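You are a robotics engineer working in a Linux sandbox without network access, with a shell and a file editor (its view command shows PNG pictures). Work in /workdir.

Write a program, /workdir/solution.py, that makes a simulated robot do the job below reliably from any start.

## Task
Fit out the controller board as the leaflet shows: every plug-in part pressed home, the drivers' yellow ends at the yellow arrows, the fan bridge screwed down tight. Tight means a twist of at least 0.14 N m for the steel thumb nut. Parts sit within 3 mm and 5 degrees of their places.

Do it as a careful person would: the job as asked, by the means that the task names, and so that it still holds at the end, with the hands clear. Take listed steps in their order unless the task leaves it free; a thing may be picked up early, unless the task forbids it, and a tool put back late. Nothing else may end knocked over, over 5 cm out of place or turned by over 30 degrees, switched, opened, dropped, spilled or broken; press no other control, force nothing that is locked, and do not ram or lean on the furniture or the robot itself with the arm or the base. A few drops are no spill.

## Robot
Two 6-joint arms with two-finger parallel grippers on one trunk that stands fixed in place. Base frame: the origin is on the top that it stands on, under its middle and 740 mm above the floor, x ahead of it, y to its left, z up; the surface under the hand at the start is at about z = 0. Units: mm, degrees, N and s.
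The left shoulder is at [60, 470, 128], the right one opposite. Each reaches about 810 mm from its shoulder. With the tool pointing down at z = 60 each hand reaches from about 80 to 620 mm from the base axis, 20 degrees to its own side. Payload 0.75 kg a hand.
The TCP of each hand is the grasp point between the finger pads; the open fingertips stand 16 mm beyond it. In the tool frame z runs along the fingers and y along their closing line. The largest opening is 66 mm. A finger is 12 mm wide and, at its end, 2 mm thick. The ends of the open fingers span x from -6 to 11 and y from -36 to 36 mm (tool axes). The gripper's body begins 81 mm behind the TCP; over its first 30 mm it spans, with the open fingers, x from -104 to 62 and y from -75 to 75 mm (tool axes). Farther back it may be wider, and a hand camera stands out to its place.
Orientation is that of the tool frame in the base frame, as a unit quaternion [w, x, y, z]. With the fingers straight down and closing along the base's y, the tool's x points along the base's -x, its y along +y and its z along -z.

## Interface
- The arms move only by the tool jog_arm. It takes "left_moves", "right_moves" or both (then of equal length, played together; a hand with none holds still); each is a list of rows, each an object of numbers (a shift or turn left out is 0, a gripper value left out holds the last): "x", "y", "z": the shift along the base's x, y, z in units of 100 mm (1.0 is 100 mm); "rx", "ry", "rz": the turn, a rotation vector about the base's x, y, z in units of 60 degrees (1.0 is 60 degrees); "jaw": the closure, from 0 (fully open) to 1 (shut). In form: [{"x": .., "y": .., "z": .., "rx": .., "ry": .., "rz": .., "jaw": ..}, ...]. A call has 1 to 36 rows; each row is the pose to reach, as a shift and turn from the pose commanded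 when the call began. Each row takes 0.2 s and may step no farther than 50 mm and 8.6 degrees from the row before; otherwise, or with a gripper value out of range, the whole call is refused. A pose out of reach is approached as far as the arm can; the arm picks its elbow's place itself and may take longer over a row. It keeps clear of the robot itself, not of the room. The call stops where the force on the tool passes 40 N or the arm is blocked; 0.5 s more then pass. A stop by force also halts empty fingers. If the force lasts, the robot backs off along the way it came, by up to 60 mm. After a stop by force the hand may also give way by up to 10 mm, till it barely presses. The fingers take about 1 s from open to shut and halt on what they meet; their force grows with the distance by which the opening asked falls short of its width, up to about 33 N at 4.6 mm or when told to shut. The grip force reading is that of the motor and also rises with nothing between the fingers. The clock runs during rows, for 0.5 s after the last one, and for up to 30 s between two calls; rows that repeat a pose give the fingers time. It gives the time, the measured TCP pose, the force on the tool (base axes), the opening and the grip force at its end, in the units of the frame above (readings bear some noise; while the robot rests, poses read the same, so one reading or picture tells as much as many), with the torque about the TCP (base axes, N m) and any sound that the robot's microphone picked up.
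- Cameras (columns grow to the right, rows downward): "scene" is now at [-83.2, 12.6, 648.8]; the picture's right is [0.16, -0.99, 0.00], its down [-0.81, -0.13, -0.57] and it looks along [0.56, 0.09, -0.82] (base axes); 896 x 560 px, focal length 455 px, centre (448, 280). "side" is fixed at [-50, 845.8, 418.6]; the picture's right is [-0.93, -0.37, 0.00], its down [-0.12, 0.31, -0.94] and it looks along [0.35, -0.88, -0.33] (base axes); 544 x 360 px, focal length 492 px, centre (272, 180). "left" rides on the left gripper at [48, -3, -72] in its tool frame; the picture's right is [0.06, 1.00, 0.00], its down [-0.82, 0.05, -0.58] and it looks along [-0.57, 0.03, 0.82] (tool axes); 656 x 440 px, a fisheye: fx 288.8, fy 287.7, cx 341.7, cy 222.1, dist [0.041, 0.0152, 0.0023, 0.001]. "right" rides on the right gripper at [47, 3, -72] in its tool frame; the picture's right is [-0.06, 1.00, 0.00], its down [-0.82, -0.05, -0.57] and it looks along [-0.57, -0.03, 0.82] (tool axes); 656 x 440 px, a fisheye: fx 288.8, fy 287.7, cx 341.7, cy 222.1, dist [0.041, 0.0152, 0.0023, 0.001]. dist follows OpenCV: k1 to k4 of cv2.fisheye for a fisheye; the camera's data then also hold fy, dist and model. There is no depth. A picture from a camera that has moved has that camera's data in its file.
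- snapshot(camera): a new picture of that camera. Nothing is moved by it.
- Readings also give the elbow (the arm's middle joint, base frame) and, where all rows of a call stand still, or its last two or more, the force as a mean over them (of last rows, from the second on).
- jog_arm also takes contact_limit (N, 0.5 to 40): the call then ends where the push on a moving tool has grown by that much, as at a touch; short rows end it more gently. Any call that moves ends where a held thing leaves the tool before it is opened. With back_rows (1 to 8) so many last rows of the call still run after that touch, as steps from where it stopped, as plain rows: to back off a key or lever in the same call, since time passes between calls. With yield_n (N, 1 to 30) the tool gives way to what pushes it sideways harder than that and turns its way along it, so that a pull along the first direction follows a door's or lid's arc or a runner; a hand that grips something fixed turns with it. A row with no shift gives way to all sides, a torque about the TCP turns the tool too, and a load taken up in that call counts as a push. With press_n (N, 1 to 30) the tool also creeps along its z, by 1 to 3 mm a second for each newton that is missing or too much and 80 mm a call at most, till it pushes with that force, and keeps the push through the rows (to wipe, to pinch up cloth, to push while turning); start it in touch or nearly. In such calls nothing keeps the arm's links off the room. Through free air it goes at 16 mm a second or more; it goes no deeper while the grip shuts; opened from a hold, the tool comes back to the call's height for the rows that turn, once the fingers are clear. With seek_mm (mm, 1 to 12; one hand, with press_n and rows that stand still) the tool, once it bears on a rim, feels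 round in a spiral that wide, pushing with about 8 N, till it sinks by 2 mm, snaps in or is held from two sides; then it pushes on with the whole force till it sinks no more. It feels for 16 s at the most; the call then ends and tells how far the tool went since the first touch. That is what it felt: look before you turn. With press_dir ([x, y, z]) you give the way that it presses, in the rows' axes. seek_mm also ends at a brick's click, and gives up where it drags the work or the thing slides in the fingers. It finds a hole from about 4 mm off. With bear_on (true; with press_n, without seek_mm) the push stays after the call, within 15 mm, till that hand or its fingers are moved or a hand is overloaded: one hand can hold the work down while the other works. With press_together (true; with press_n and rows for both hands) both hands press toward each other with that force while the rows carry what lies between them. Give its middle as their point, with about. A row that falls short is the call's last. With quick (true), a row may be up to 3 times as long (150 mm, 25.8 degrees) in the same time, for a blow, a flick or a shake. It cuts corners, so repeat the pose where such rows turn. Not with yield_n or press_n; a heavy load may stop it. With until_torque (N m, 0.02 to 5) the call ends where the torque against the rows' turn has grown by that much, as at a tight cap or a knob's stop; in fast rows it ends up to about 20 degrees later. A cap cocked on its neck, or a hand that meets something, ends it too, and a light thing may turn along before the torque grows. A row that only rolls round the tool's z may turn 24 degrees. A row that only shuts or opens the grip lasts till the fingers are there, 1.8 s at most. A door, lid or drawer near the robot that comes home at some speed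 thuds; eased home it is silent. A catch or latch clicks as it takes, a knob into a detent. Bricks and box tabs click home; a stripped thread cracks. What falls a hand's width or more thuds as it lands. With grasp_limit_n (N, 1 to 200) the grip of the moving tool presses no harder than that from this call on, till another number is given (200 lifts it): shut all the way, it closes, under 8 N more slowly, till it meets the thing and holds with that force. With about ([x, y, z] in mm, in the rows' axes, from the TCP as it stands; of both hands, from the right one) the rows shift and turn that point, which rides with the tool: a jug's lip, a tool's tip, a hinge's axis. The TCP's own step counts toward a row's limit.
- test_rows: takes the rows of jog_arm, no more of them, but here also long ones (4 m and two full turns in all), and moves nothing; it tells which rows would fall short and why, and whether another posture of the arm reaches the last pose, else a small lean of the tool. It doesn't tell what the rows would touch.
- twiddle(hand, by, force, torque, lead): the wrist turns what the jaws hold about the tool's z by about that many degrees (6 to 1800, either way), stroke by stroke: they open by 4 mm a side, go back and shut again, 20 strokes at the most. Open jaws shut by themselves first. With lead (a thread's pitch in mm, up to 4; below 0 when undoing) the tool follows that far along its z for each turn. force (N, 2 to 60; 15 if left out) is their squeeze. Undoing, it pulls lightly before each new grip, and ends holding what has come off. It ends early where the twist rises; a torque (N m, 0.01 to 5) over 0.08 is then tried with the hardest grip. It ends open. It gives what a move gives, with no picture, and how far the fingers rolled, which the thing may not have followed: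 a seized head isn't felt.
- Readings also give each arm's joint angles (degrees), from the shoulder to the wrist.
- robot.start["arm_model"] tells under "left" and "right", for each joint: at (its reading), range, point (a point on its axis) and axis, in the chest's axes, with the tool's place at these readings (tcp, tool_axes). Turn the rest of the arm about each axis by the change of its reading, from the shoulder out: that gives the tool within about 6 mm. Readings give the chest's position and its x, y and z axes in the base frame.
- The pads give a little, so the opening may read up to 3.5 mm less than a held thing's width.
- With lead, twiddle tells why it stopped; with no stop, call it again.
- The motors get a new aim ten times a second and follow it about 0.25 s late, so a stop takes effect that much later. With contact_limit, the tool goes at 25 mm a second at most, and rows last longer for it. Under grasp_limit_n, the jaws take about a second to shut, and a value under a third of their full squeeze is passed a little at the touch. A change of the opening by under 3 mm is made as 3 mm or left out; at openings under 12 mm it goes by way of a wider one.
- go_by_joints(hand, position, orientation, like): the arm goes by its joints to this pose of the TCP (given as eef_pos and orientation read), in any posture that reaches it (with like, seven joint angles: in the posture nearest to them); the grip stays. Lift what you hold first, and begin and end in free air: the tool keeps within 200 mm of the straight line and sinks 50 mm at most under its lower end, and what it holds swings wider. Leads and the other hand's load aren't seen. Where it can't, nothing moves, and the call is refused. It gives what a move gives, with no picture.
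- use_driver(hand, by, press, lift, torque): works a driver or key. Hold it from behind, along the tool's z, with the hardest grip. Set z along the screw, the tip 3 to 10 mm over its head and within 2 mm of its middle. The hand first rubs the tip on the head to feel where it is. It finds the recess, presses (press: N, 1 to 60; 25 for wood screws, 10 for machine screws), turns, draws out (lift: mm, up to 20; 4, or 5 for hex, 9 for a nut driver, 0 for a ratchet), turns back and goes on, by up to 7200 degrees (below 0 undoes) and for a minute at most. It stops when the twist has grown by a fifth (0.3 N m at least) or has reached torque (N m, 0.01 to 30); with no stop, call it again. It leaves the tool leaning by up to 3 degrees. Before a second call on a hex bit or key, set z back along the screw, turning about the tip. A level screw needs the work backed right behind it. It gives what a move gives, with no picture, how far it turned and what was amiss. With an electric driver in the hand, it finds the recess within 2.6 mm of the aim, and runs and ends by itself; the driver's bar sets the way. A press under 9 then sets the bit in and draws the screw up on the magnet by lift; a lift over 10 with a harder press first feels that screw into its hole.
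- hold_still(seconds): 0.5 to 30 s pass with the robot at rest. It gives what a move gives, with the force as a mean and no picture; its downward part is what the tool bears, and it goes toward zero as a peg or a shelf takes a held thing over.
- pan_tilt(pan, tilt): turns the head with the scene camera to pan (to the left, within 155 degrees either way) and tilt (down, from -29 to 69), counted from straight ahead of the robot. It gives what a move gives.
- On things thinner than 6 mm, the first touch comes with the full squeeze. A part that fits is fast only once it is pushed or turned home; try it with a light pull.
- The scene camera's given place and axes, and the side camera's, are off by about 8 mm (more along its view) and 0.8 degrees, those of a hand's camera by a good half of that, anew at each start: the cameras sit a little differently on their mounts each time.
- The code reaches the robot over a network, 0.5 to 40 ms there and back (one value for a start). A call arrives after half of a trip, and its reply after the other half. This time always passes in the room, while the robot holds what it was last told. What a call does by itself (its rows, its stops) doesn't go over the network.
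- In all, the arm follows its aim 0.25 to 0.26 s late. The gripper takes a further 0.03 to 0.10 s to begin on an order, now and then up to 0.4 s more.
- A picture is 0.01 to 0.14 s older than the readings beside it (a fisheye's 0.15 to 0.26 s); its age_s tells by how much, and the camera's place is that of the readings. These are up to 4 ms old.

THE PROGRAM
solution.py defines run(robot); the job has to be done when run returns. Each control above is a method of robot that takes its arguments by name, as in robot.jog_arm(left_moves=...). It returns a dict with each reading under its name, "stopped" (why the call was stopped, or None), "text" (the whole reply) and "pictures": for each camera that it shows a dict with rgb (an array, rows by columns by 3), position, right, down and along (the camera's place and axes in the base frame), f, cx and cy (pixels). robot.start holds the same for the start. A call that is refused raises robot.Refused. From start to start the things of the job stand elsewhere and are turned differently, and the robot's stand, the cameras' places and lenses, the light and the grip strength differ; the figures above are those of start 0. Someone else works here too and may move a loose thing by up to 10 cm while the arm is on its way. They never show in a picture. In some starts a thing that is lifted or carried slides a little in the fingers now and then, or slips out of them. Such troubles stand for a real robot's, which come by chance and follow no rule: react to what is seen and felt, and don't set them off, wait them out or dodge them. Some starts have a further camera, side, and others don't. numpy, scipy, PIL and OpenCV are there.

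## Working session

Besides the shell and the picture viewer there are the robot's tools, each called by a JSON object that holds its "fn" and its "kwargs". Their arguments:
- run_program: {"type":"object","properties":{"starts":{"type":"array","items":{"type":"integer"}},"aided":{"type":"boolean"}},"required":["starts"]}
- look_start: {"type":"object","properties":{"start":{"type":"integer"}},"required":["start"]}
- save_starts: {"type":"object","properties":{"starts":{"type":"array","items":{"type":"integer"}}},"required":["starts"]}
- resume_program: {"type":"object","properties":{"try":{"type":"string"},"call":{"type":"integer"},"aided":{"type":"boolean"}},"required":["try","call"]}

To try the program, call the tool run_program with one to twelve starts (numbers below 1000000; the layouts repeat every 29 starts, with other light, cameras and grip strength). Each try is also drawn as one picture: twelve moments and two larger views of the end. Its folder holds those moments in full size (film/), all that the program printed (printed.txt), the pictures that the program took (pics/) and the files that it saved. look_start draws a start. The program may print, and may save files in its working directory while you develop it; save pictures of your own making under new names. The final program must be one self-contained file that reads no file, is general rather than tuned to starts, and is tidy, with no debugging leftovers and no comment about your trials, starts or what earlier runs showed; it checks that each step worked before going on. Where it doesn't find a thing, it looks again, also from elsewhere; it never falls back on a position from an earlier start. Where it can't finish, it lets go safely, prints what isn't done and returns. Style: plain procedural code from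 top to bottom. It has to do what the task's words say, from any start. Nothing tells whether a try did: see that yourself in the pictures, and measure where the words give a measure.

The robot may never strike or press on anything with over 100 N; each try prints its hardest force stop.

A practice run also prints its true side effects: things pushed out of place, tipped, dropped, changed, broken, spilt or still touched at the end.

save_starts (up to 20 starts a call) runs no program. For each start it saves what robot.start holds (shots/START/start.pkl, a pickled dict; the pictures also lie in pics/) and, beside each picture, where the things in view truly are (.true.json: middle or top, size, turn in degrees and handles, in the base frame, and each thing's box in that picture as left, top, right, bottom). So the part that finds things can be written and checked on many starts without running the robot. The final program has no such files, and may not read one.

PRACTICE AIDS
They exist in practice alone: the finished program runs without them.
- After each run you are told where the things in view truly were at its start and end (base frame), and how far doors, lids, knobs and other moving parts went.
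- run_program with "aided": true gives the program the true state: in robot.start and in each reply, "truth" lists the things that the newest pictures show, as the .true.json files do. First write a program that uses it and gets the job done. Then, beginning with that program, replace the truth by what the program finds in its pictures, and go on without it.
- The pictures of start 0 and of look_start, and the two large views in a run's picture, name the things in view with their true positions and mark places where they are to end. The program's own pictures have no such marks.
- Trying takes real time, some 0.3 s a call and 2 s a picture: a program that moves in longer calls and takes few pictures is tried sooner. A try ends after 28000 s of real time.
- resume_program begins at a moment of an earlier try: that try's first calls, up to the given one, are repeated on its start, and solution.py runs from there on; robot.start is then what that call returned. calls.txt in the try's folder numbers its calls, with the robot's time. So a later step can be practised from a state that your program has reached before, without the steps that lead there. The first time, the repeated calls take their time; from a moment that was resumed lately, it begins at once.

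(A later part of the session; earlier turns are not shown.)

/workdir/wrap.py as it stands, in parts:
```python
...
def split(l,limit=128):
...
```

{"fn": "run_program", "kwargs": {"starts": [142,143,144,145,146,147,148,149,150,151,152,153], "aided": false}}

```text
start 142: the program ran to its end; ended at 1027 s after 743 calls; force stops 0; side effects: none; picture: runs/056_start142/film.png
truly, at the start (base frame, mm): fan bridge middle [454.0, 146.0, 23.0], turned -100.0 degrees; stepper driver middle [289.0, 333.0, 19.0], turned -90.0 degrees; stepper driver middle [164.0, 281.0, 12.0], turned 100.0 degrees; stepper driver middle [314.0, 412.0, 10.0], turned 94.0 degrees; stepper driver middle [435.0, 264.0, 12.0], turned -60.0 degrees; red fuse middle [89.0, 33.0, 3.0], turned 164.0 degrees; blue fuse middle [458.0, 12.0, 3.0], turned 106.0 degrees; grey relay middle [127.0, 190.0, 8.0], turned -14.0 degrees; memory stick middle [268.0, -34.0, 28.0], turned -90.0 degrees; green terminal plug middle [295.0, 40.0, 12.0], turned 53.0 degrees; orange terminal plug middle [297.0, -17.0, 12.0], turned 135.0 degrees; black terminal plug middle [464.0, -80.0, 5.0], turned -58.0 degrees; steel thumb nut middle [70.0, 320.0, 7.0], turned 148.0 degrees; steel thumb nut middle [210.0, 215.0, 9.0], turned 156.0 degrees; black thumb nut middle [280.0, 630.0, 94.0], turned -90.0 degrees; extruder cover middle [280.0, 620.0, 84.0], turned -90.0 degrees
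truly, at the end (base frame, mm): fan bridge middle [454.0, 146.0, 23.0], turned -100.0 degrees; stepper driver middle [289.0, 331.0, 19.0], turned -90.0 degrees; stepper driver middle [321.0, 218.0, 27.0], turned -90.0 degrees; stepper driver middle [321.0, 186.0, 27.0], turned -90.0 degrees; stepper driver middle [321.0, 154.0, 27.0], turned -90.0 degrees; red fuse middle [89.0, 33.0, 3.0], turned 164.0 degrees; blue fuse middle [458.0, 12.0, 3.0], turned 106.0 degrees; grey relay middle [127.0, 190.0, 8.0], turned -14.0 degrees; memory stick middle [268.0, -34.0, 28.0], turned -90.0 degrees; green terminal plug middle [295.0, 40.0, 12.0], turned 53.0 degrees; orange terminal plug middle [297.0, -17.0, 12.0], turned 135.0 degrees; black terminal plug middle [464.0, -80.0, 5.0], turned -58.0 degrees; steel thumb nut middle [70.0, 320.0, 7.0], turned 148.0 degrees; steel thumb nut middle [210.0, 215.0, 9.0], turned 156.0 degrees; driver holder middle [290.0, 346.0, 6.0], turned -90.0 degrees; red scrap tray middle [295.0, 472.0, 12.0], turned -90.0 degrees
  113 s  The driver is stuck in its holder.
  120 s  Could not take up the driver.
  296 s  The driver is home.
  296 s  Looking over the whole mat again.
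  600 s  The driver is home.
  796 s  The driver is home.
  834 s  The driver is stuck in its holder.
  840 s  Could not take up the driver.
  866 s  The driver is stuck in its holder.
  873 s  Could not take up the driver.
  873 s  Looking over the whole mat again.
  978 s  The driver is stuck in its holder.
  985 s  Could not take up the driver.
 1015 s  The driver is stuck in its holder.
 1022 s  Could not take up the driver.
Not done: driver, blue fuse, red fuse, relay, memory stick, green plug, orange plug, black plug, bridge, nut, nut

start 143: the program ran to its end; ended at 2447 s after 1638 calls; force stops 0; side effects: none; picture: runs/056_start143/film.png
truly, at the start (base frame, mm): fan bridge middle [414.0, 156.0, 23.0], turned -84.0 degrees; stepper driver middle [226.0, 353.0, 14.0], turned -97.0 degrees; stepper driver middle [268.0, 293.0, 12.0], turned -93.0 degrees; stepper driver middle [340.0, 345.0, 14.0], turned -169.0 degrees; stepper driver middle [436.0, 338.0, 12.0], turned 83.0 degrees; red fuse middle [75.0, 60.0, 3.0], turned -38.0 degrees; blue fuse middle [133.0, 308.0, 3.0], turned -56.0 degrees; grey relay middle [267.0, 6.0, 11.0], turned -104.0 degrees; memory stick middle [259.0, -80.0, 28.0], turned -89.0 degrees; green terminal plug middle [155.0, 103.0, 6.0], turned 59.0 degrees; orange terminal plug middle [381.0, -59.0, 8.0], turned -102.0 degrees; black terminal plug middle [419.0, -2.0, 5.0], turned -100.0 degrees; steel thumb nut middle [220.0, 302.0, 13.0], turned -2.0 degrees; steel thumb nut middle [189.0, 254.0, 7.0], turned 76.0 degrees; driver holder middle [290.0, 348.0, 6.0], turned -90.0 degrees; yellow towel middle [247.0, -194.0, 19.0], its own corners [[304.0, -247.0, 1.0], [344.0, -173.0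, 1.0], [125.0, -161.0, 1.0], [178.0, -324.0, 1.0]], 27% lying open
truly, at the end (base frame, mm): fan bridge middle [321.0, 169.0, 58.0], turned -90.0 degrees; stepper driver middle [321.0, 218.0, 27.0], turned -90.0 degrees; stepper driver middle [321.0, 154.0, 27.0], turned -90.0 degrees; stepper driver middle [321.0, 186.0, 27.0], turned -90.0 degrees; stepper driver middle [321.0, 122.0, 27.0], turned -90.0 degrees; red fuse middle [279.0, 240.0, 25.0], turned 90.0 degrees; blue fuse middle [279.0, 196.0, 25.0], turned -90.0 degrees; grey relay middle [279.0, 148.0, 31.0], turned 88.0 degrees; memory stick middle [278.0, 100.0, 35.0], turned -89.0 degrees; green terminal plug middle [241.0, 225.0, 25.0], turned -89.0 degrees; orange terminal plug middle [241.0, 170.0, 25.0], turned 91.0 degrees; black terminal plug middle [241.0, 115.0, 25.0], turned 92.0 degrees; steel thumb nut middle [321.0, 90.0, 60.0], turned -48.0 degrees; steel thumb nut middle [321.0, 250.0, 61.0], turned 73.0 degrees; driver holder middle [290.0, 348.0, 6.0], turned -90.0 degrees; red scrap tray middle [295.0, 472.0, 12.0], turned -90.0 degrees
  275 s  The driver is home.
  448 s  The driver is home.
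  630 s  The driver is home.
  830 s  The driver is home.
 1014 s  The blue fuse is home.
 1142 s  The red fuse is home.
 1300 s  The relay is home.
 1430 s  The memory stick is home.
 1552 s  The green plug is home.
 1670 s  The orange plug is home.
 1810 s  The black plug is home.
 1905 s  The bridge is home.
 2157 s  The nut is tight.
 2420 s  The nut is tight.
The board is fitted out.

start 144: the program ran to its end; ended at 2563 s after 1736 calls; force stops 0; side effects: none; picture: runs/056_start144/film.png
truly, at the start (base frame, mm): fan bridge middle [443.0, 149.0, 23.0], turned -86.0 degrees; stepper driver middle [269.0, 382.0, 14.0], turned 6.0 degrees; stepper driver middle [271.0, 322.0, 14.0], turned -87.0 degrees; stepper driver middle [446.0, 320.0, 12.0], turned 117.0 degrees; stepper driver middle [392.0, 292.0, 9.0], turned 0.0 degrees; red fuse middle [284.0, 32.0, 9.0], turned 114.0 degrees; blue fuse middle [369.0, 214.0, 3.0], turned 73.0 degrees; grey relay middle [197.0, 19.0, 12.0], turned 20.0 degrees; memory stick middle [268.0, -34.0, 28.0], turned -90.0 degrees; green terminal plug middle [384.0, 60.0, 6.0], turned -6.0 degrees; orange terminal plug middle [134.0, -43.0, 6.0], turned 149.0 degrees; black terminal plug middle [427.0, -95.0, 5.0], turned 146.0 degrees; steel thumb nut middle [131.0, 165.0, 7.0], turned 137.0 degrees; steel thumb nut middle [203.0, 189.0, 9.0], turned -55.0 degrees; driver holder middle [292.0, 335.0, 6.0], turned -87.0 degrees; black thumb nut middle [280.0, 630.0, 94.0], turned -90.0 degrees
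truly, at the end (base frame, mm): fan bridge middle [321.0, 170.0, 59.0], turned -90.0 degrees; stepper driver middle [321.0, 218.0, 27.0], turned -90.0 degrees; stepper driver middle [321.0, 186.0, 27.0], turned -90.0 degrees; stepper driver middle [321.0, 122.0, 28.0], turned -89.0 degrees; stepper driver middle [321.0, 154.0, 27.0], turned -90.0 degrees; red fuse middle [279.0, 240.0, 25.0], turned 90.0 degrees; blue fuse middle [279.0, 196.0, 25.0], turned -90.0 degrees; grey relay middle [279.0, 148.0, 31.0], turned -89.0 degrees; memory stick middle [279.0, 100.0, 35.0], turned -91.0 degrees; green terminal plug middle [241.0, 225.0, 25.0], turned -89.0 degrees; orange terminal plug middle [241.0, 170.0, 25.0], turned 91.0 degrees; black terminal plug middle [241.0, 115.0, 25.0], turned -87.0 degrees; steel thumb nut middle [321.0, 250.0, 61.0], turned 61.0 degrees; steel thumb nut middle [321.0, 90.0, 60.0], turned 119.0 degrees; driver holder middle [292.0, 335.0, 6.0], turned -87.0 degrees; red scrap tray middle [295.0, 472.0, 12.0], turned -90.0 degrees
  271 s  The driver is home.
  433 s  The driver is home.
  621 s  The driver is home.
  824 s  The driver is home.
  989 s  The blue fuse is home.
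 1129 s  The red fuse is home.
 1278 s  The relay is home.
 1391 s  The memory stick is home.
 1446 s  Could not pass the green plug to the left hand.
 1583 s  The green plug is home.
 1724 s  The orange plug is home.
 1854 s  The black plug is home.
 1949 s  The bridge is home.
 2225 s  The nut is tight.
 2537 s  The nut is tight.
The board is fitted out.

start 145: the program ran to its end; ended at 2792 s after 1859 calls; force stops 0; side effects: none; picture: runs/056_start145/film.png
truly, at the start (base frame, mm): fan bridge middle [429.0, 150.0, 23.0], turned -89.0 degrees; stepper driver middle [298.0, 346.0, 14.0], turned -98.0 degrees; stepper driver middle [275.0, 280.0, 8.0], turned -161.0 degrees; stepper driver middle [380.0, 398.0, 12.0], turned 53.0 degrees; stepper driver middle [369.0, 265.0, 12.0], turned -160.0 degrees; red fuse middle [90.0, 152.0, 3.0], turned -57.0 degrees; blue fuse middle [235.0, -28.0, 3.0], turned -123.0 degrees; grey relay middle [196.0, 174.0, 12.0], turned 133.0 degrees; memory stick middle [349.0, -62.0, 28.0], turned -74.0 degrees; green terminal plug middle [192.0, 109.0, 6.0], turned 38.0 degrees; orange terminal plug middle [85.0, 38.0, 6.0], turned -32.0 degrees; black terminal plug middle [384.0, 23.0, 11.0], turned 121.0 degrees; steel thumb nut middle [209.0, 351.0, 13.0], turned -161.0 degrees; steel thumb nut middle [383.0, 322.0, 7.0], turned -32.0 degrees; black thumb nut middle [280.0, 630.0, 94.0], turned -90.0 degrees; motor pinion middle [280.0, 595.0, 60.0], turned to 0.0 degrees (shut 0.0, open 360.0)
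truly, at the end (base frame, mm): fan bridge middle [321.0, 170.0, 59.0], turned -90.0 degrees; stepper driver middle [321.0, 218.0, 27.0], turned -90.0 degrees; stepper driver middle [321.0, 186.0, 27.0], turned -90.0 degrees; stepper driver middle [321.0, 154.0, 27.0], turned -90.0 degrees; stepper driver middle [321.0, 122.0, 27.0], turned -90.0 degrees; red fuse middle [279.0, 240.0, 25.0], turned -90.0 degrees; blue fuse middle [279.0, 196.0, 25.0], turned -90.0 degrees; grey relay middle [279.0, 148.0, 31.0], turned -89.0 degrees; memory stick middle [280.0, 100.0, 35.0], turned -90.0 degrees; green terminal plug middle [241.0, 225.0, 25.0], turned -91.0 degrees; orange terminal plug middle [241.0, 170.0, 25.0], turned -89.0 degrees; black terminal plug middle [241.0, 115.0, 25.0], turned 90.0 degrees; steel thumb nut middle [321.0, 90.0, 60.0], turned 25.0 degrees; steel thumb nut middle [321.0, 250.0, 61.0], turned 79.0 degrees; driver holder middle [288.0, 348.0, 6.0], turned -91.0 degrees; red scrap tray middle [295.0, 472.0, 12.0], turned -90.0 degrees
truly, parts that move: motor pinion turns from 0 (shut) to 360 (open) degrees: 0 at the start, 0 to 0 on the way, 0 at the end
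  282 s  The driver is home.
  478 s  The driver is home.
  703 s  The driver is home.
  943 s  The driver is home.
 1100 s  The blue fuse is home.
 1349 s  The red fuse is home.
 1535 s  The relay is home.
 1673 s  The memory stick is home.
 1818 s  The green plug is home.
 1947 s  The orange plug is home.
 2110 s  The black plug is home.
 2206 s  The bridge is home.
 2490 s  The nut is tight.
 2766 s  The nut is tight.
The board is fitted out.

start 146: the program ran to its end; ended at 2439 s after 1680 calls; force stops 1, the hardest at 44 N; side effects: none; picture: runs/056_start146/film.png
truly, at the start (base frame, mm): fan bridge middle [422.0, 173.0, 23.0], turned 85.0 degrees; stepper driver middle [316.0, 340.0, 14.0], turned -158.0 degrees; stepper driver middle [97.0, 223.0, 12.0], turned 127.0 degrees; stepper driver middle [395.0, 363.0, 12.0], turned -7.0 degrees; stepper driver middle [344.0, 292.0, 12.0], turned -91.0 degrees; red fuse middle [423.0, 31.0, 3.0], turned -165.0 degrees; blue fuse middle [164.0, 169.0, 3.0], turned 81.0 degrees; grey relay middle [408.0, -65.0, 8.0], turned -76.0 degrees; memory stick middle [268.0, -34.0, 28.0], turned -90.0 degrees; green terminal plug middle [312.0, 56.0, 6.0], turned -74.0 degrees; orange terminal plug middle [244.0, 20.0, 12.0], turned -7.0 degrees; black terminal plug middle [368.0, 23.0, 11.0], turned -94.0 degrees; steel thumb nut middle [476.0, 336.0, 7.0], turned -36.0 degrees; steel thumb nut middle [277.0, 300.0, 13.0], turned 25.0 degrees; driver holder middle [290.0, 348.0, 6.0], turned -90.0 degrees; red scrap tray middle [295.0, 472.0, 12.0], turned -90.0 degrees
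truly, at the end (base frame, mm): fan bridge middle [321.0, 169.0, 59.0], turned 90.0 degrees; stepper driver middle [321.0, 218.0, 27.0], turned -90.0 degrees; stepper driver middle [321.0, 122.0, 27.0], turned -90.0 degrees; stepper driver middle [321.0, 154.0, 27.0], turned -90.0 degrees; stepper driver middle [321.0, 186.0, 27.0], turned -90.0 degrees; red fuse middle [279.0, 240.0, 25.0], turned 90.0 degrees; blue fuse middle [279.0, 196.0, 25.0], turned -90.0 degrees; grey relay middle [279.0, 148.0, 31.0], turned 91.0 degrees; memory stick middle [279.0, 100.0, 35.0], turned -91.0 degrees; green terminal plug middle [241.0, 225.0, 25.0], turned 90.0 degrees; orange terminal plug middle [241.0, 170.0, 25.0], turned 90.0 degrees; black terminal plug middle [241.0, 115.0, 25.0], turned -90.0 degrees; steel thumb nut middle [321.0, 250.0, 61.0], turned 62.0 degrees; steel thumb nut middle [321.0, 90.0, 60.0], turned -11.0 degrees; driver holder middle [290.0, 348.0, 6.0], turned -90.0 degrees; red scrap tray middle [295.0, 472.0, 12.0], turned -90.0 degrees
  245 s  The driver is home.
  419 s  The driver is home.
  600 s  The driver is home.
  796 s  The driver is home.
  970 s  The blue fuse is home.
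 1002 s  Could not take up the red fuse.
 1116 s  The red fuse is home.
 1234 s  The relay is home.
 1354 s  The memory stick is home.
 1485 s  The green plug is home.
 1664 s  The orange plug is home.
 1814 s  The black plug is home.
 1896 s  The bridge is home.
 2152 s  The nut is tight.
 2414 s  The nut is tight.
The board is fitted out.

start 147: the program ran to its end; ended at 2345 s after 1564 calls; force stops 1, the hardest at 41 N; side effects: none; picture: runs/056_start147/film.png
truly, at the start (base frame, mm): fan bridge middle [421.0, 161.0, 23.0], turned -90.0 degrees; stepper driver middle [240.0, 371.0, 18.0], turned -91.0 degrees; stepper driver middle [239.0, 319.0, 18.0], turned -91.0 degrees; stepper driver middle [290.0, 370.0, 18.0], turned -91.0 degrees; stepper driver middle [333.0, 351.0, 10.0], turned -1.0 degrees; red fuse middle [120.0, 204.0, 3.0], turned 81.0 degrees; blue fuse middle [362.0, 110.0, 3.0], turned 84.0 degrees; grey relay middle [445.0, 7.0, 8.0], turned 161.0 degrees; memory stick middle [208.0, -58.0, 28.0], turned -77.0 degrees; green terminal plug middle [337.0, 19.0, 6.0], turned -109.0 degrees; orange terminal plug middle [183.0, -29.0, 12.0], turned 147.0 degrees; black terminal plug middle [333.0, 59.0, 5.0], turned 140.0 degrees; steel thumb nut middle [361.0, 253.0, 7.0], turned 51.0 degrees; steel thumb nut middle [403.0, 301.0, 7.0], turned 65.0 degrees; black thumb nut middle [280.0, 630.0, 94.0], turned -90.0 degrees; extruder cover middle [280.0, 620.0, 84.0], turned -90.0 degrees
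truly, at the end (base frame, mm): fan bridge middle [321.0, 169.0, 58.0], turned -90.0 degrees; stepper driver middle [321.0, 186.0, 27.0], turned -90.0 degrees; stepper driver middle [321.0, 154.0, 27.0], turned -90.0 degrees; stepper driver middle [321.0, 218.0, 27.0], turned -90.0 degrees; stepper driver middle [321.0, 122.0, 27.0], turned -90.0 degrees; red fuse middle [279.0, 240.0, 25.0], turned 90.0 degrees; blue fuse middle [279.0, 196.0, 25.0], turned 90.0 degrees; grey relay middle [279.0, 148.0, 31.0], turned -89.0 degrees; memory stick middle [279.0, 100.0, 35.0], turned -90.0 degrees; green terminal plug middle [241.0, 225.0, 25.0], turned 90.0 degrees; orange terminal plug middle [241.0, 170.0, 25.0], turned 91.0 degrees; black terminal plug middle [241.0, 115.0, 25.0], turned -89.0 degrees; steel thumb nut middle [321.0, 250.0, 61.0], turned 19.0 degrees; steel thumb nut middle [321.0, 90.0, 60.0], turned 43.0 degrees; red scrap tray middle [295.0, 472.0, 12.0], turned -90.0 degrees; driver holder middle [239.0, 347.0, 6.0], turned -90.0 degrees
  201 s  The driver is home.
  312 s  The driver is home.
  409 s  The driver is home.
  551 s  The driver is home.
  727 s  The blue fuse is home.
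  949 s  The red fuse is home.
 1104 s  The relay is home.
 1200 s  The memory stick is home.
 1324 s  The green plug is home.
 1464 s  The orange plug is home.
 1681 s  The black plug is home.
 1768 s  The bridge is home.
 2036 s  The nut is tight.
 2319 s  The nut is tight.
The board is fitted out.

start 148: the program ran to its end; ended at 3133 s after 2191 calls; force stops 0; side effects: none; picture: runs/056_start148/film.png
truly, at the start (base frame, mm): fan bridge middle [443.0, 157.0, 23.0], turned -82.0 degrees; stepper driver middle [290.0, 374.0, 18.0], turned -90.0 degrees; stepper driver middle [299.0, 289.0, 10.0], turned -99.0 degrees; stepper driver middle [340.0, 374.0, 18.0], turned -90.0 degrees; stepper driver middle [486.0, 304.0, 12.0], turned -42.0 degrees; red fuse middle [366.0, 197.0, 3.0], turned 78.0 degrees; blue fuse middle [243.0, -64.0, 5.0], turned 21.0 degrees; grey relay middle [167.0, 233.0, 8.0], turned -173.0 degrees; memory stick middle [169.0, -55.0, 28.0], turned -74.0 degrees; green terminal plug middle [97.0, -21.0, 12.0], turned 92.0 degrees; orange terminal plug middle [217.0, -17.0, 12.0], turned -175.0 degrees; black terminal plug middle [246.0, 36.0, 11.0], turned -77.0 degrees; steel thumb nut middle [369.0, 240.0, 7.0], turned 40.0 degrees; steel thumb nut middle [89.0, 272.0, 7.0], turned 99.0 degrees; driver holder middle [290.0, 348.0, 6.0], turned -90.0 degrees; red scrap tray middle [295.0, 472.0, 12.0], turned -90.0 degrees
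truly, at the end (base frame, mm): 
  176 s  The driver is home.
  293 s  The driver is home.
  511 s  The driver is home.
  718 s  The driver is home.
  851 s  The blue fuse is home.
  892 s  Could not take up the red fuse.
 1102 s  The red fuse is home.
 1236 s  The relay is home.
 1348 s  The memory stick is home.
 1466 s  The green plug is home.
 1612 s  The orange plug is home.
 1765 s  The black plug is home.
 1854 s  The bridge is home.
 2111 s  The nut is tight.
 2142 s  Could not bring the nut to its place.
 2142 s  The nut has slipped out of the left hand.
 2172 s  Looking over the whole mat again.
 2261 s  Looking over the whole mat again.
 2347 s  Looking over the whole mat again.
 2435 s  Looking over the whole mat again.
 2524 s  Looking over the whole mat again.
 2574 s  Looking over the whole mat again.
 2689 s  Looking over the whole mat again.
 2787 s  Looking over the whole mat again.
 2875 s  Looking over the whole mat again.
 2963 s  Looking over the whole mat again.
 3051 s  Looking over the whole mat again.
Not done: nut

start 149: the program ran to its end; ended at 2852 s after 1932 calls; force stops 0; side effects: none; picture: runs/056_start149/film.png
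truly, at the start (base frame, mm): fan bridge middle [399.0, 69.0, 19.0], turned 99.0 degrees; stepper driver middle [300.0, 348.0, 14.0], turned -92.0 degrees; stepper driver middle [247.0, 300.0, 14.0], turned 170.0 degrees; stepper driver middle [381.0, 362.0, 12.0], turned -22.0 degrees; stepper driver middle [419.0, 312.0, 12.0], turned 87.0 degrees; red fuse middle [146.0, 330.0, 3.0], turned 146.0 degrees; blue fuse middle [182.0, 218.0, 3.0], turned 121.0 degrees; grey relay middle [223.0, 51.0, 9.0], turned 179.0 degrees; memory stick middle [268.0, -34.0, 28.0], turned -90.0 degrees; green terminal plug middle [318.0, 56.0, 7.0], turned 9.0 degrees; orange terminal plug middle [300.0, -65.0, 10.0], turned 28.0 degrees; black terminal plug middle [414.0, -52.0, 5.0], turned 13.0 degrees; steel thumb nut middle [74.0, 254.0, 7.0], turned -135.0 degrees; steel thumb nut middle [124.0, 125.0, 7.0], turned 44.0 degrees; black thumb nut middle [280.0, 630.0, 94.0], turned -90.0 degrees; extruder cover middle [280.0, 620.0, 84.0], turned -90.0 degrees
truly, at the end (base frame, mm): fan bridge middle [321.0, 169.0, 59.0], turned 90.0 degrees; stepper driver middle [321.0, 186.0, 27.0], turned -90.0 degrees; stepper driver middle [321.0, 218.0, 27.0], turned -90.0 degrees; stepper driver middle [321.0, 122.0, 27.0], turned -90.0 degrees; stepper driver middle [321.0, 154.0, 27.0], turned -90.0 degrees; red fuse middle [279.0, 240.0, 25.0], turned 90.0 degrees; blue fuse middle [279.0, 196.0, 25.0], turned 90.0 degrees; grey relay middle [279.0, 148.0, 31.0], turned 90.0 degrees; memory stick middle [279.0, 100.0, 35.0], turned -90.0 degrees; green terminal plug middle [241.0, 225.0, 25.0], turned 91.0 degrees; orange terminal plug middle [241.0, 170.0, 25.0], turned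 91.0 degrees; black terminal plug middle [241.0, 115.0, 25.0], turned 91.0 degrees; steel thumb nut middle [321.0, 250.0, 61.0], turned -162.0 degrees; steel thumb nut middle [321.0, 90.0, 60.0], turned -88.0 degrees; driver holder middle [290.0, 348.0, 6.0], turned -90.0 degrees; red scrap tray middle [295.0, 472.0, 12.0], turned -90.0 degrees
  279 s  The driver is home.
  494 s  The driver is home.
  672 s  The driver is home.
  672 s  Looking over the whole mat again.
  942 s  The driver is home.
 1122 s  The blue fuse is home.
 1339 s  The red fuse is home.
 1470 s  The relay is home.
 1592 s  The memory stick is home.
 1652 s  Could not pass the green plug to the left hand.
 1812 s  The green plug is home.
 1942 s  The orange plug is home.
 1979 s  Could not take up the black plug.
 2139 s  The black plug is home.
 2235 s  The bridge is home.
 2507 s  The nut is tight.
 2517 s  Looking over the whole mat again.
 2824 s  The nut is tight.
The board is fitted out.

start 150: the program ran to its end; ended at 3065 s after 2040 calls; force stops 0; side effects: none; picture: runs/056_start150/film.png
truly, at the start (base frame, mm): fan bridge middle [460.0, 165.0, 23.0], turned -99.0 degrees; stepper driver middle [227.0, 372.0, 18.0], turned -85.0 degrees; stepper driver middle [170.0, 298.0, 14.0], turned -52.0 degrees; stepper driver middle [478.0, 347.0, 12.0], turned 15.0 degrees; stepper driver middle [309.0, 315.0, 14.0], turned 58.0 degrees; red fuse middle [182.0, -30.0, 3.0], turned 163.0 degrees; blue fuse middle [386.0, 263.0, 3.0], turned 136.0 degrees; grey relay middle [441.0, -4.0, 24.0], turned -4.0 degrees; memory stick middle [343.0, -25.0, 28.0], turned -94.0 degrees; green terminal plug middle [197.0, 98.0, 6.0], turned -35.0 degrees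; orange terminal plug middle [392.0, 0.0, 12.0], turned 79.0 degrees; black terminal plug middle [447.0, 41.0, 11.0], turned 58.0 degrees; steel thumb nut middle [130.0, 197.0, 7.0], turned -54.0 degrees; steel thumb nut middle [403.0, 339.0, 7.0], turned 177.0 degrees; driver holder middle [229.0, 346.0, 6.0], turned -85.0 degrees; red scrap tray middle [295.0, 472.0, 12.0], turned -90.0 degrees
truly, at the end (base frame, mm): fan bridge middle [321.0, 169.0, 59.0], turned -90.0 degrees; stepper driver middle [321.0, 218.0, 27.0], turned -90.0 degrees; stepper driver middle [321.0, 186.0, 27.0], turned -90.0 degrees; stepper driver middle [321.0, 122.0, 27.0], turned -90.0 degrees; stepper driver middle [321.0, 154.0, 27.0], turned -90.0 degrees; red fuse middle [279.0, 240.0, 25.0], turned 90.0 degrees; blue fuse middle [279.0, 196.0, 25.0], turned 90.0 degrees; grey relay middle [279.0, 148.0, 31.0], turned -90.0 degrees; memory stick middle [279.0, 100.0, 35.0], turned -90.0 degrees; green terminal plug middle [241.0, 225.0, 25.0], turned 90.0 degrees; orange terminal plug middle [241.0, 170.0, 25.0], turned 91.0 degrees; black terminal plug middle [241.0, 115.0, 25.0], turned -88.0 degrees; steel thumb nut middle [321.0, 90.0, 60.0], turned -55.0 degrees; steel thumb nut middle [321.0, 250.0, 61.0], turned 85.0 degrees; red scrap tray middle [295.0, 472.0, 12.0], turned -90.0 degrees; driver holder middle [229.0, 346.0, 6.0], turned -85.0 degrees
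  204 s  The driver is home.
  549 s  The driver is home.
  748 s  The driver is home.
  748 s  Looking over the whole mat again.
  797 s  Looking over the whole mat again.
 1168 s  The driver is home.
 1342 s  The blue fuse is home.
 1466 s  The red fuse is home.
 1504 s  The relay is stuck in its holder.
 1512 s  Could not take up the relay.
 1720 s  The relay is home.
 1720 s  Looking over the whole mat again.
 1882 s  The memory stick is home.
 2039 s  The green plug is home.
 2176 s  The orange plug is home.
 2372 s  The black plug is home.
 2458 s  The bridge is home.
 2772 s  The nut is tight.
 3038 s  The nut is tight.
The board is fitted out.

start 151: the program ran to its end; ended at 2329 s after 1587 calls; force stops 0; side effects: none; picture: runs/056_start151/film.png
truly, at the start (base frame, mm): fan bridge middle [397.0, 148.0, 22.0], turned -110.0 degrees; stepper driver middle [202.0, 389.0, 13.0], turned -162.0 degrees; stepper driver middle [165.0, 205.0, 12.0], turned 179.0 degrees; stepper driver middle [356.0, 352.0, 14.0], turned -162.0 degrees; stepper driver middle [374.0, 292.0, 11.0], turned -85.0 degrees; red fuse middle [417.0, -91.0, 3.0], turned -101.0 degrees; blue fuse middle [200.0, -84.0, 3.0], turned -177.0 degrees; grey relay middle [155.0, 53.0, 8.0], turned 176.0 degrees; memory stick middle [268.0, -34.0, 28.0], turned -90.0 degrees; green terminal plug middle [302.0, 55.0, 6.0], turned -105.0 degrees; orange terminal plug middle [266.0, -81.0, 6.0], turned -128.0 degrees; black terminal plug middle [348.0, -39.0, 11.0], turned 102.0 degrees; steel thumb nut middle [145.0, 188.0, 7.0], turned -176.0 degrees; steel thumb nut middle [107.0, 44.0, 7.0], turned 75.0 degrees; black thumb nut middle [280.0, 630.0, 94.0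], turned -90.0 degrees; red scrap tray middle [295.0, 472.0, 12.0], turned -90.0 degrees
truly, at the end (base frame, mm): fan bridge middle [321.0, 170.0, 59.0], turned -90.0 degrees; stepper driver middle [321.0, 154.0, 28.0], turned -90.0 degrees; stepper driver middle [321.0, 122.0, 28.0], turned -89.0 degrees; stepper driver middle [321.0, 218.0, 27.0], turned -90.0 degrees; stepper driver middle [321.0, 186.0, 27.0], turned -90.0 degrees; red fuse middle [279.0, 240.0, 25.0], turned -90.0 degrees; blue fuse middle [279.0, 196.0, 25.0], turned 90.0 degrees; grey relay middle [279.0, 148.0, 31.0], turned -89.0 degrees; memory stick middle [279.0, 100.0, 35.0], turned -91.0 degrees; green terminal plug middle [241.0, 225.0, 25.0], turned 91.0 degrees; orange terminal plug middle [241.0, 170.0, 25.0], turned 91.0 degrees; black terminal plug middle [241.0, 115.0, 25.0], turned -89.0 degrees; steel thumb nut middle [321.0, 250.0, 61.0], turned 16.0 degrees; steel thumb nut middle [321.0, 90.0, 60.0], turned -176.0 degrees; driver holder middle [290.0, 348.0, 6.0], turned -90.0 degrees; red scrap tray middle [295.0, 472.0, 12.0], turned -90.0 degrees
  247 s  The driver is home.
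  434 s  The driver is home.
  619 s  The driver is home.
  770 s  The driver is home.
  900 s  The blue fuse is home.
 1103 s  The red fuse is home.
 1228 s  The relay is home.
 1344 s  The memory stick is home.
 1469 s  The green plug is home.
 1590 s  The orange plug is home.
 1712 s  The black plug is home.
 1795 s  The bridge is home.
 2046 s  The nut is tight.
 2303 s  The nut is tight.
The board is fitted out.

start 152: the program ran to its end; ended at 2657 s after 1807 calls; force stops 2, the hardest at 67 N; side effects: none; picture: runs/056_start152/film.png
truly, at the start (base frame, mm): fan bridge middle [446.0, 249.0, 23.0], turned -96.0 degrees; stepper driver middle [330.0, 365.0, 14.0], turned -19.0 degrees; stepper driver middle [324.0, 296.0, 12.0], turned 35.0 degrees; stepper driver middle [390.0, 373.0, 12.0], turned 12.0 degrees; stepper driver middle [369.0, 268.0, 8.0], turned 179.0 degrees; red fuse middle [384.0, 202.0, 3.0], turned -17.0 degrees; blue fuse middle [146.0, 196.0, 3.0], turned 11.0 degrees; grey relay middle [431.0, -35.0, 8.0], turned 1.0 degrees; memory stick middle [268.0, -34.0, 28.0], turned -90.0 degrees; green terminal plug middle [315.0, 48.0, 10.0], turned 71.0 degrees; orange terminal plug middle [289.0, -93.0, 6.0], turned -63.0 degrees; black terminal plug middle [485.0, 7.0, 5.0], turned 12.0 degrees; steel thumb nut middle [368.0, 162.0, 11.0], turned 140.0 degrees; steel thumb nut middle [128.0, 70.0, 7.0], turned 26.0 degrees; red scrap tray middle [295.0, 472.0, 12.0], turned -90.0 degrees; black thumb nut middle [280.0, 630.0, 94.0], turned -90.0 degrees
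truly, at the end (base frame, mm): fan bridge middle [321.0, 170.0, 58.0], turned -90.0 degrees; stepper driver middle [321.0, 186.0, 27.0], turned -90.0 degrees; stepper driver middle [321.0, 122.0, 27.0], turned -90.0 degrees; red fuse middle [279.0, 240.0, 25.0], turned -90.0 degrees; blue fuse middle [279.0, 196.0, 25.0], turned 90.0 degrees; grey relay middle [279.0, 148.0, 31.0], turned 90.0 degrees; memory stick middle [279.0, 100.0, 35.0], turned -89.0 degrees; green terminal plug middle [241.0, 225.0, 25.0], turned -89.0 degrees; orange terminal plug middle [241.0, 170.0, 25.0], turned 90.0 degrees; black terminal plug middle [241.0, 115.0, 25.0], turned 91.0 degrees; steel thumb nut middle [321.0, 250.0, 60.0], turned 14.0 degrees; steel thumb nut middle [321.0, 90.0, 60.0], turned -71.0 degrees; driver holder middle [301.0, 353.0, 6.0], turned -87.0 degrees; red scrap tray middle [295.0, 472.0, 12.0], turned -90.0 degrees; motor pinion middle [280.0, 595.0, 60.0], turned to 0.0 degrees (shut 0.0, open 360.0); bridge rest middle [446.0, 249.0, 6.0], turned -96.0 degrees
truly, parts that move: motor pinion turns from 0 (shut) to 360 (open) degrees: 0 at the start, 0 to 0 on the way, 0 at the end
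  301 s  The driver is home.
  500 s  The driver is home.
  688 s  The driver is home.
  887 s  The driver is home.
 1048 s  The blue fuse is home.
 1248 s  The red fuse is home.
 1399 s  The relay is home.
 1502 s  The memory stick is home.
 1642 s  The green plug is home.
 1764 s  The orange plug is home.
 1951 s  The black plug is home.
 2048 s  The bridge is home.
 2320 s  The nut is tight.
 2631 s  The nut is tight.
The board is fitted out.

start 153: the program ran to its end; ended at 2401 s after 1665 calls; force stops 0; side effects: none; picture: runs/056_start153/film.png
truly, at the start (base frame, mm): fan bridge middle [404.0, 206.0, 22.0], turned 90.0 degrees; stepper driver middle [288.0, 364.0, 18.0], turned -99.0 degrees; stepper driver middle [218.0, 283.0, 8.0], turned 91.0 degrees; stepper driver middle [338.0, 356.0, 18.0], turned -99.0 degrees; stepper driver middle [373.0, 323.0, 12.0], turned -14.0 degrees; red fuse middle [115.0, -49.0, 3.0], turned -112.0 degrees; blue fuse middle [126.0, 114.0, 3.0], turned -155.0 degrees; grey relay middle [117.0, 186.0, 8.0], turned 112.0 degrees; memory stick middle [268.0, -34.0, 28.0], turned -90.0 degrees; green terminal plug middle [215.0, -3.0, 12.0], turned 125.0 degrees; orange terminal plug middle [284.0, -86.0, 6.0], turned 145.0 degrees; black terminal plug middle [359.0, 39.0, 11.0], turned 115.0 degrees; steel thumb nut middle [134.0, 296.0, 7.0], turned 168.0 degrees; steel thumb nut middle [192.0, 171.0, 8.0], turned 110.0 degrees; black thumb nut middle [280.0, 630.0, 94.0], turned -90.0 degrees; extruder cover middle [280.0, 620.0, 84.0], turned -90.0 degrees
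truly, at the end (base frame, mm): fan bridge middle [321.0, 169.0, 59.0], turned 90.0 degrees; stepper driver middle [321.0, 218.0, 28.0], turned -91.0 degrees; stepper driver middle [321.0, 186.0, 28.0], turned -89.0 degrees; stepper driver middle [321.0, 122.0, 28.0], turned -89.0 degrees; stepper driver middle [321.0, 154.0, 27.0], turned -90.0 degrees; red fuse middle [279.0, 240.0, 25.0], turned 90.0 degrees; blue fuse middle [279.0, 196.0, 25.0], turned -90.0 degrees; grey relay middle [279.0, 148.0, 31.0], turned 91.0 degrees; memory stick middle [279.0, 100.0, 35.0], turned -90.0 degrees; green terminal plug middle [241.0, 225.0, 25.0], turned -89.0 degrees; orange terminal plug middle [241.0, 170.0, 25.0], turned 91.0 degrees; black terminal plug middle [241.0, 115.0, 25.0], turned 91.0 degrees; steel thumb nut middle [321.0, 250.0, 61.0], turned -42.0 degrees; steel thumb nut middle [321.0, 90.0, 60.0], turned -26.0 degrees; driver holder middle [284.0, 339.0, 6.0], turned -99.0 degrees; red scrap tray middle [295.0, 472.0, 12.0], turned -90.0 degrees
  189 s  The driver is home.
  384 s  The driver is home.
  558 s  The driver is home.
  568 s  Looking over the whole mat again.
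  747 s  The driver is home.
  886 s  The blue fuse is home.
 1010 s  The red fuse is home.
 1193 s  The relay is home.
 1291 s  The memory stick is home.
 1415 s  The green plug is home.
 1554 s  The orange plug is home.
 1725 s  The black plug is home.
 1774 s  Could not take up the bridge.
 1839 s  The bridge is home.
 2108 s  The nut is tight.
 2376 s  The nut is tight.
The board is fitted out.
```

```bash
cd /workdir; cp solution.py good_056.py.txt; cp -r src src_056; ls runs/056_start148 runs/056_start148/film; ls runs/056_start148/pics | wc -l; awk '{ if ($0 ~ /21[0-9][0-9]/) print }' runs/056_start148/calls.txt | grep -E " 21[0-7][0-9](\.[0-9])? ?s|t=21|^ *15[0-9][0-9]" | cut -c1-150 | head -80; head -3 runs/056_start148/calls.txt | cut -c1-200
```

```text
runs/056_start148:
calls.txt
film
film.png
pics
printed.txt
solution.py

runs/056_start148/film:
00_0s.png
01_87s.png
02_140s.png
03_272s.png
04_529s.png
05_815s.png
06_1005s.png
07_1378s.png
08_1881s.png
09_2464s.png
10_2768s.png
11_3133s.png
1008
1425 2106.3 s twiddle
1426 2107.0 s go_by_joints
1427 2107.7 s jog_arm
1428 2109.7 s jog_arm
1429 2111.1 s jog_arm
1430 2114.9 s go_by_joints
1431 2115.6 s jog_arm
1432 2115.6 s snapshot
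1433 2117.8 s go_by_joints
1434 2118.5 s jog_arm
1435 2118.5 s snapshot
1436 2120.6 s go_by_joints
1437 2121.3 s jog_arm
1438 2121.3 s snapshot
1439 2123.7 s go_by_joints
1440 2124.4 s jog_arm
1441 2124.4 s snapshot
1442 2125.8 s jog_arm
1443 2127.6 s jog_arm
1444 2128.9 s jog_arm
1445 2130.2 s jog_arm
1446 2131.5 s jog_arm
1447 2131.5 s snapshot
1448 2133.8 s jog_arm
1449 2135.1 s jog_arm
1450 2136.0 s jog_arm
1451 2138.4 s jog_arm
1452 2140.2 s go_by_joints
1453 2141.6 s go_by_joints
1454 2142.3 s jog_arm
1455 2144.3 s jog_arm
1456 2145.9 s jog_arm
1457 2148.9 s go_by_joints
1458 2149.6 s jog_arm
1459 2149.7 s snapshot
1460 2151.6 s go_by_joints
1461 2152.3 s jog_arm
1462 2152.3 s snapshot
1463 2154.3 s go_by_joints
1464 2155.0 s jog_arm
1465 2155.1 s snapshot
1466 2157.0 s go_by_joints
1467 2157.8 s jog_arm
1468 2157.8 s snapshot
1469 2166.0 s go_by_joints
1470 2166.7 s jog_arm
1471 2166.8 s snapshot
1472 2168.9 s go_by_joints
1473 2169.6 s jog_arm
1474 2169.6 s snapshot
1475 2171.8 s go_by_joints
1476 2172.5 s jog_arm
1477 2172.5 s snapshot
1478 2174.8 s go_by_joints
1479 2176.3 s go_by_joints
1480 2177.1 s jog_arm
1481 2177.1 s snapshot
1482 2178.5 s go_by_joints
1483 2179.3 s jog_arm
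1484 2179.3 s snapshot
1500 2194.3 s go_by_joints
1501 2195.0 s jog_arm
1502 2195.0 s snapshot
1503 2196.4 s go_by_joints
1504 2197.1 s jog_arm
1505 2197.2 s snapshot
1506 2199.1 s go_by_joints
1507 2199.8 s jog_arm
1508 2199.8 s snapshot
1 1.0 s go_by_joints
2 1.7 s jog_arm
3 2.7 s go_by_joints
```

View /workdir/runs/056_start148/film.png

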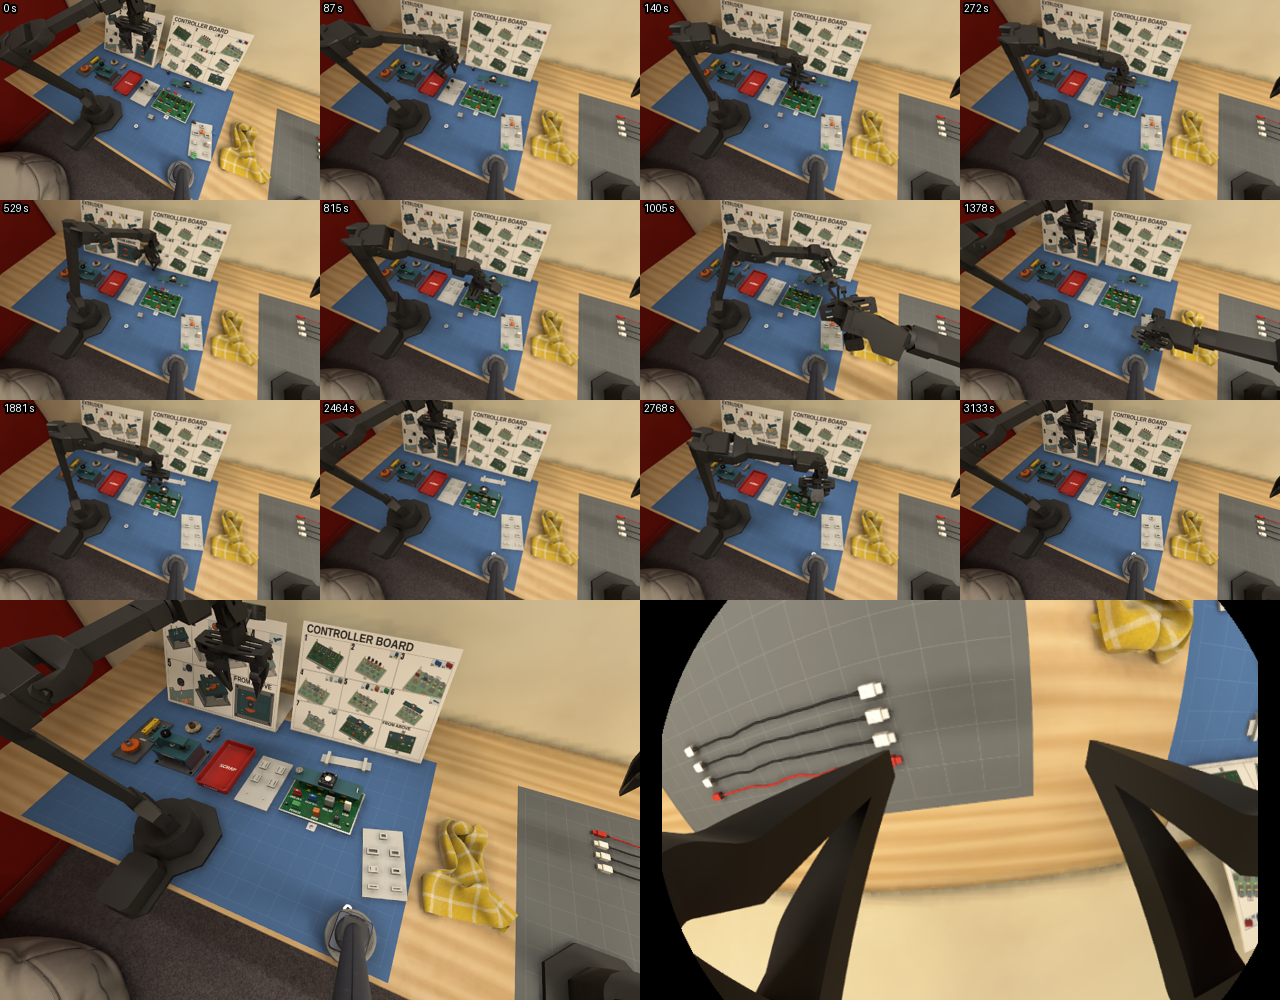

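```bash
cd /workdir && ls runs/056_start152/pics | sed -n 1,4p; python3 - <<'E'
import cv2,glob,os,numpy as np,re,json
rows=[]
for st in (152,153,151):
    d=f'runs/056_start{st}'
    t0=[int(l.split()[0]) for l in open(d+'/printed.txt') if 'black plug is home' in l][0]
    calls=[l.split() for l in open(d+'/calls.txt')]
    snaps=[int(c[0]) for c in calls if c[-1]=='snapshot']
    want=[int(c[0]) for c in calls if c[-1]=='snapshot' and t0<float(c[1])][:6]
    files=sorted(glob.glob(d+'/pics/*.png'),key=lambda f:int(os.path.basename(f).split('_')[0]))
    print(st,len(snaps),len(files),want,files[:6],files[-1])
E
```

```text
000_left.json
000_left.png
000_right.json
000_right.png
152 317 321 [1392, 1395, 1398, 1401, 1404, 1407] ['runs/056_start152/pics/000_scene.png', 'runs/056_start152/pics/000_left.png', 'runs/056_start152/pics/000_right.png', 'runs/056_start152/pics/000_side.png', 'runs/056_start152/pics/008_scene.png', 'runs/056_start152/pics/011_left.png'] runs/056_start152/pics/1875_left.png
153 314 318 [1259, 1262, 1265, 1268, 1271, 1274] ['runs/056_start153/pics/000_scene.png', 'runs/056_start153/pics/000_left.png', 'runs/056_start153/pics/000_right.png', 'runs/056_start153/pics/000_side.png', 'runs/056_start153/pics/008_scene.png', 'runs/056_start153/pics/011_left.png'] runs/056_start153/pics/1729_left.png
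151 295 299 [1219, 1222, 1225, 1228, 1231, 1234] ['runs/056_start151/pics/000_scene.png', 'runs/056_start151/pics/000_left.png', 'runs/056_start151/pics/000_right.png', 'runs/056_start151/pics/000_side.png', 'runs/056_start151/pics/008_scene.png', 'runs/056_start151/pics/011_left.png'] runs/056_start151/pics/1652_left.png
```

```bash
cd /workdir && python3 - <<'E'
import cv2,glob,os,numpy as np
rows=[]
for st in (152,153,151):
    d=f'runs/056_start{st}'
    t0=[int(l.split()[0]) for l in open(d+'/printed.txt') if 'black plug is home' in l][0]
    calls=[l.split() for l in open(d+'/calls.txt')]
    snaps=[c for c in calls if c[-1]=='snapshot']
    files=[f for f in sorted(glob.glob(d+'/pics/*.png'),key=lambda f:int(os.path.basename(f).split('_')[0])) if not os.path.basename(f).startswith('000')]
    idx=[k for k,c in enumerate(snaps) if t0<float(c[1])][:6]
    ims=[]
    for k in idx[1::3]+idx[:1]:
        im=cv2.imread(files[k])[40:330,150:530]; im=cv2.resize(im,None,fx=1.6,fy=1.6,interpolation=cv2.INTER_CUBIC)
        cv2.putText(im,str(st),(5,22),0,0.8,(0,255,255),2); ims.append(im)
    rows.append(np.hstack(ims))
cv2.imwrite('/tmp/final_check.png',np.vstack(rows))
E
```

```text
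(no output)
```

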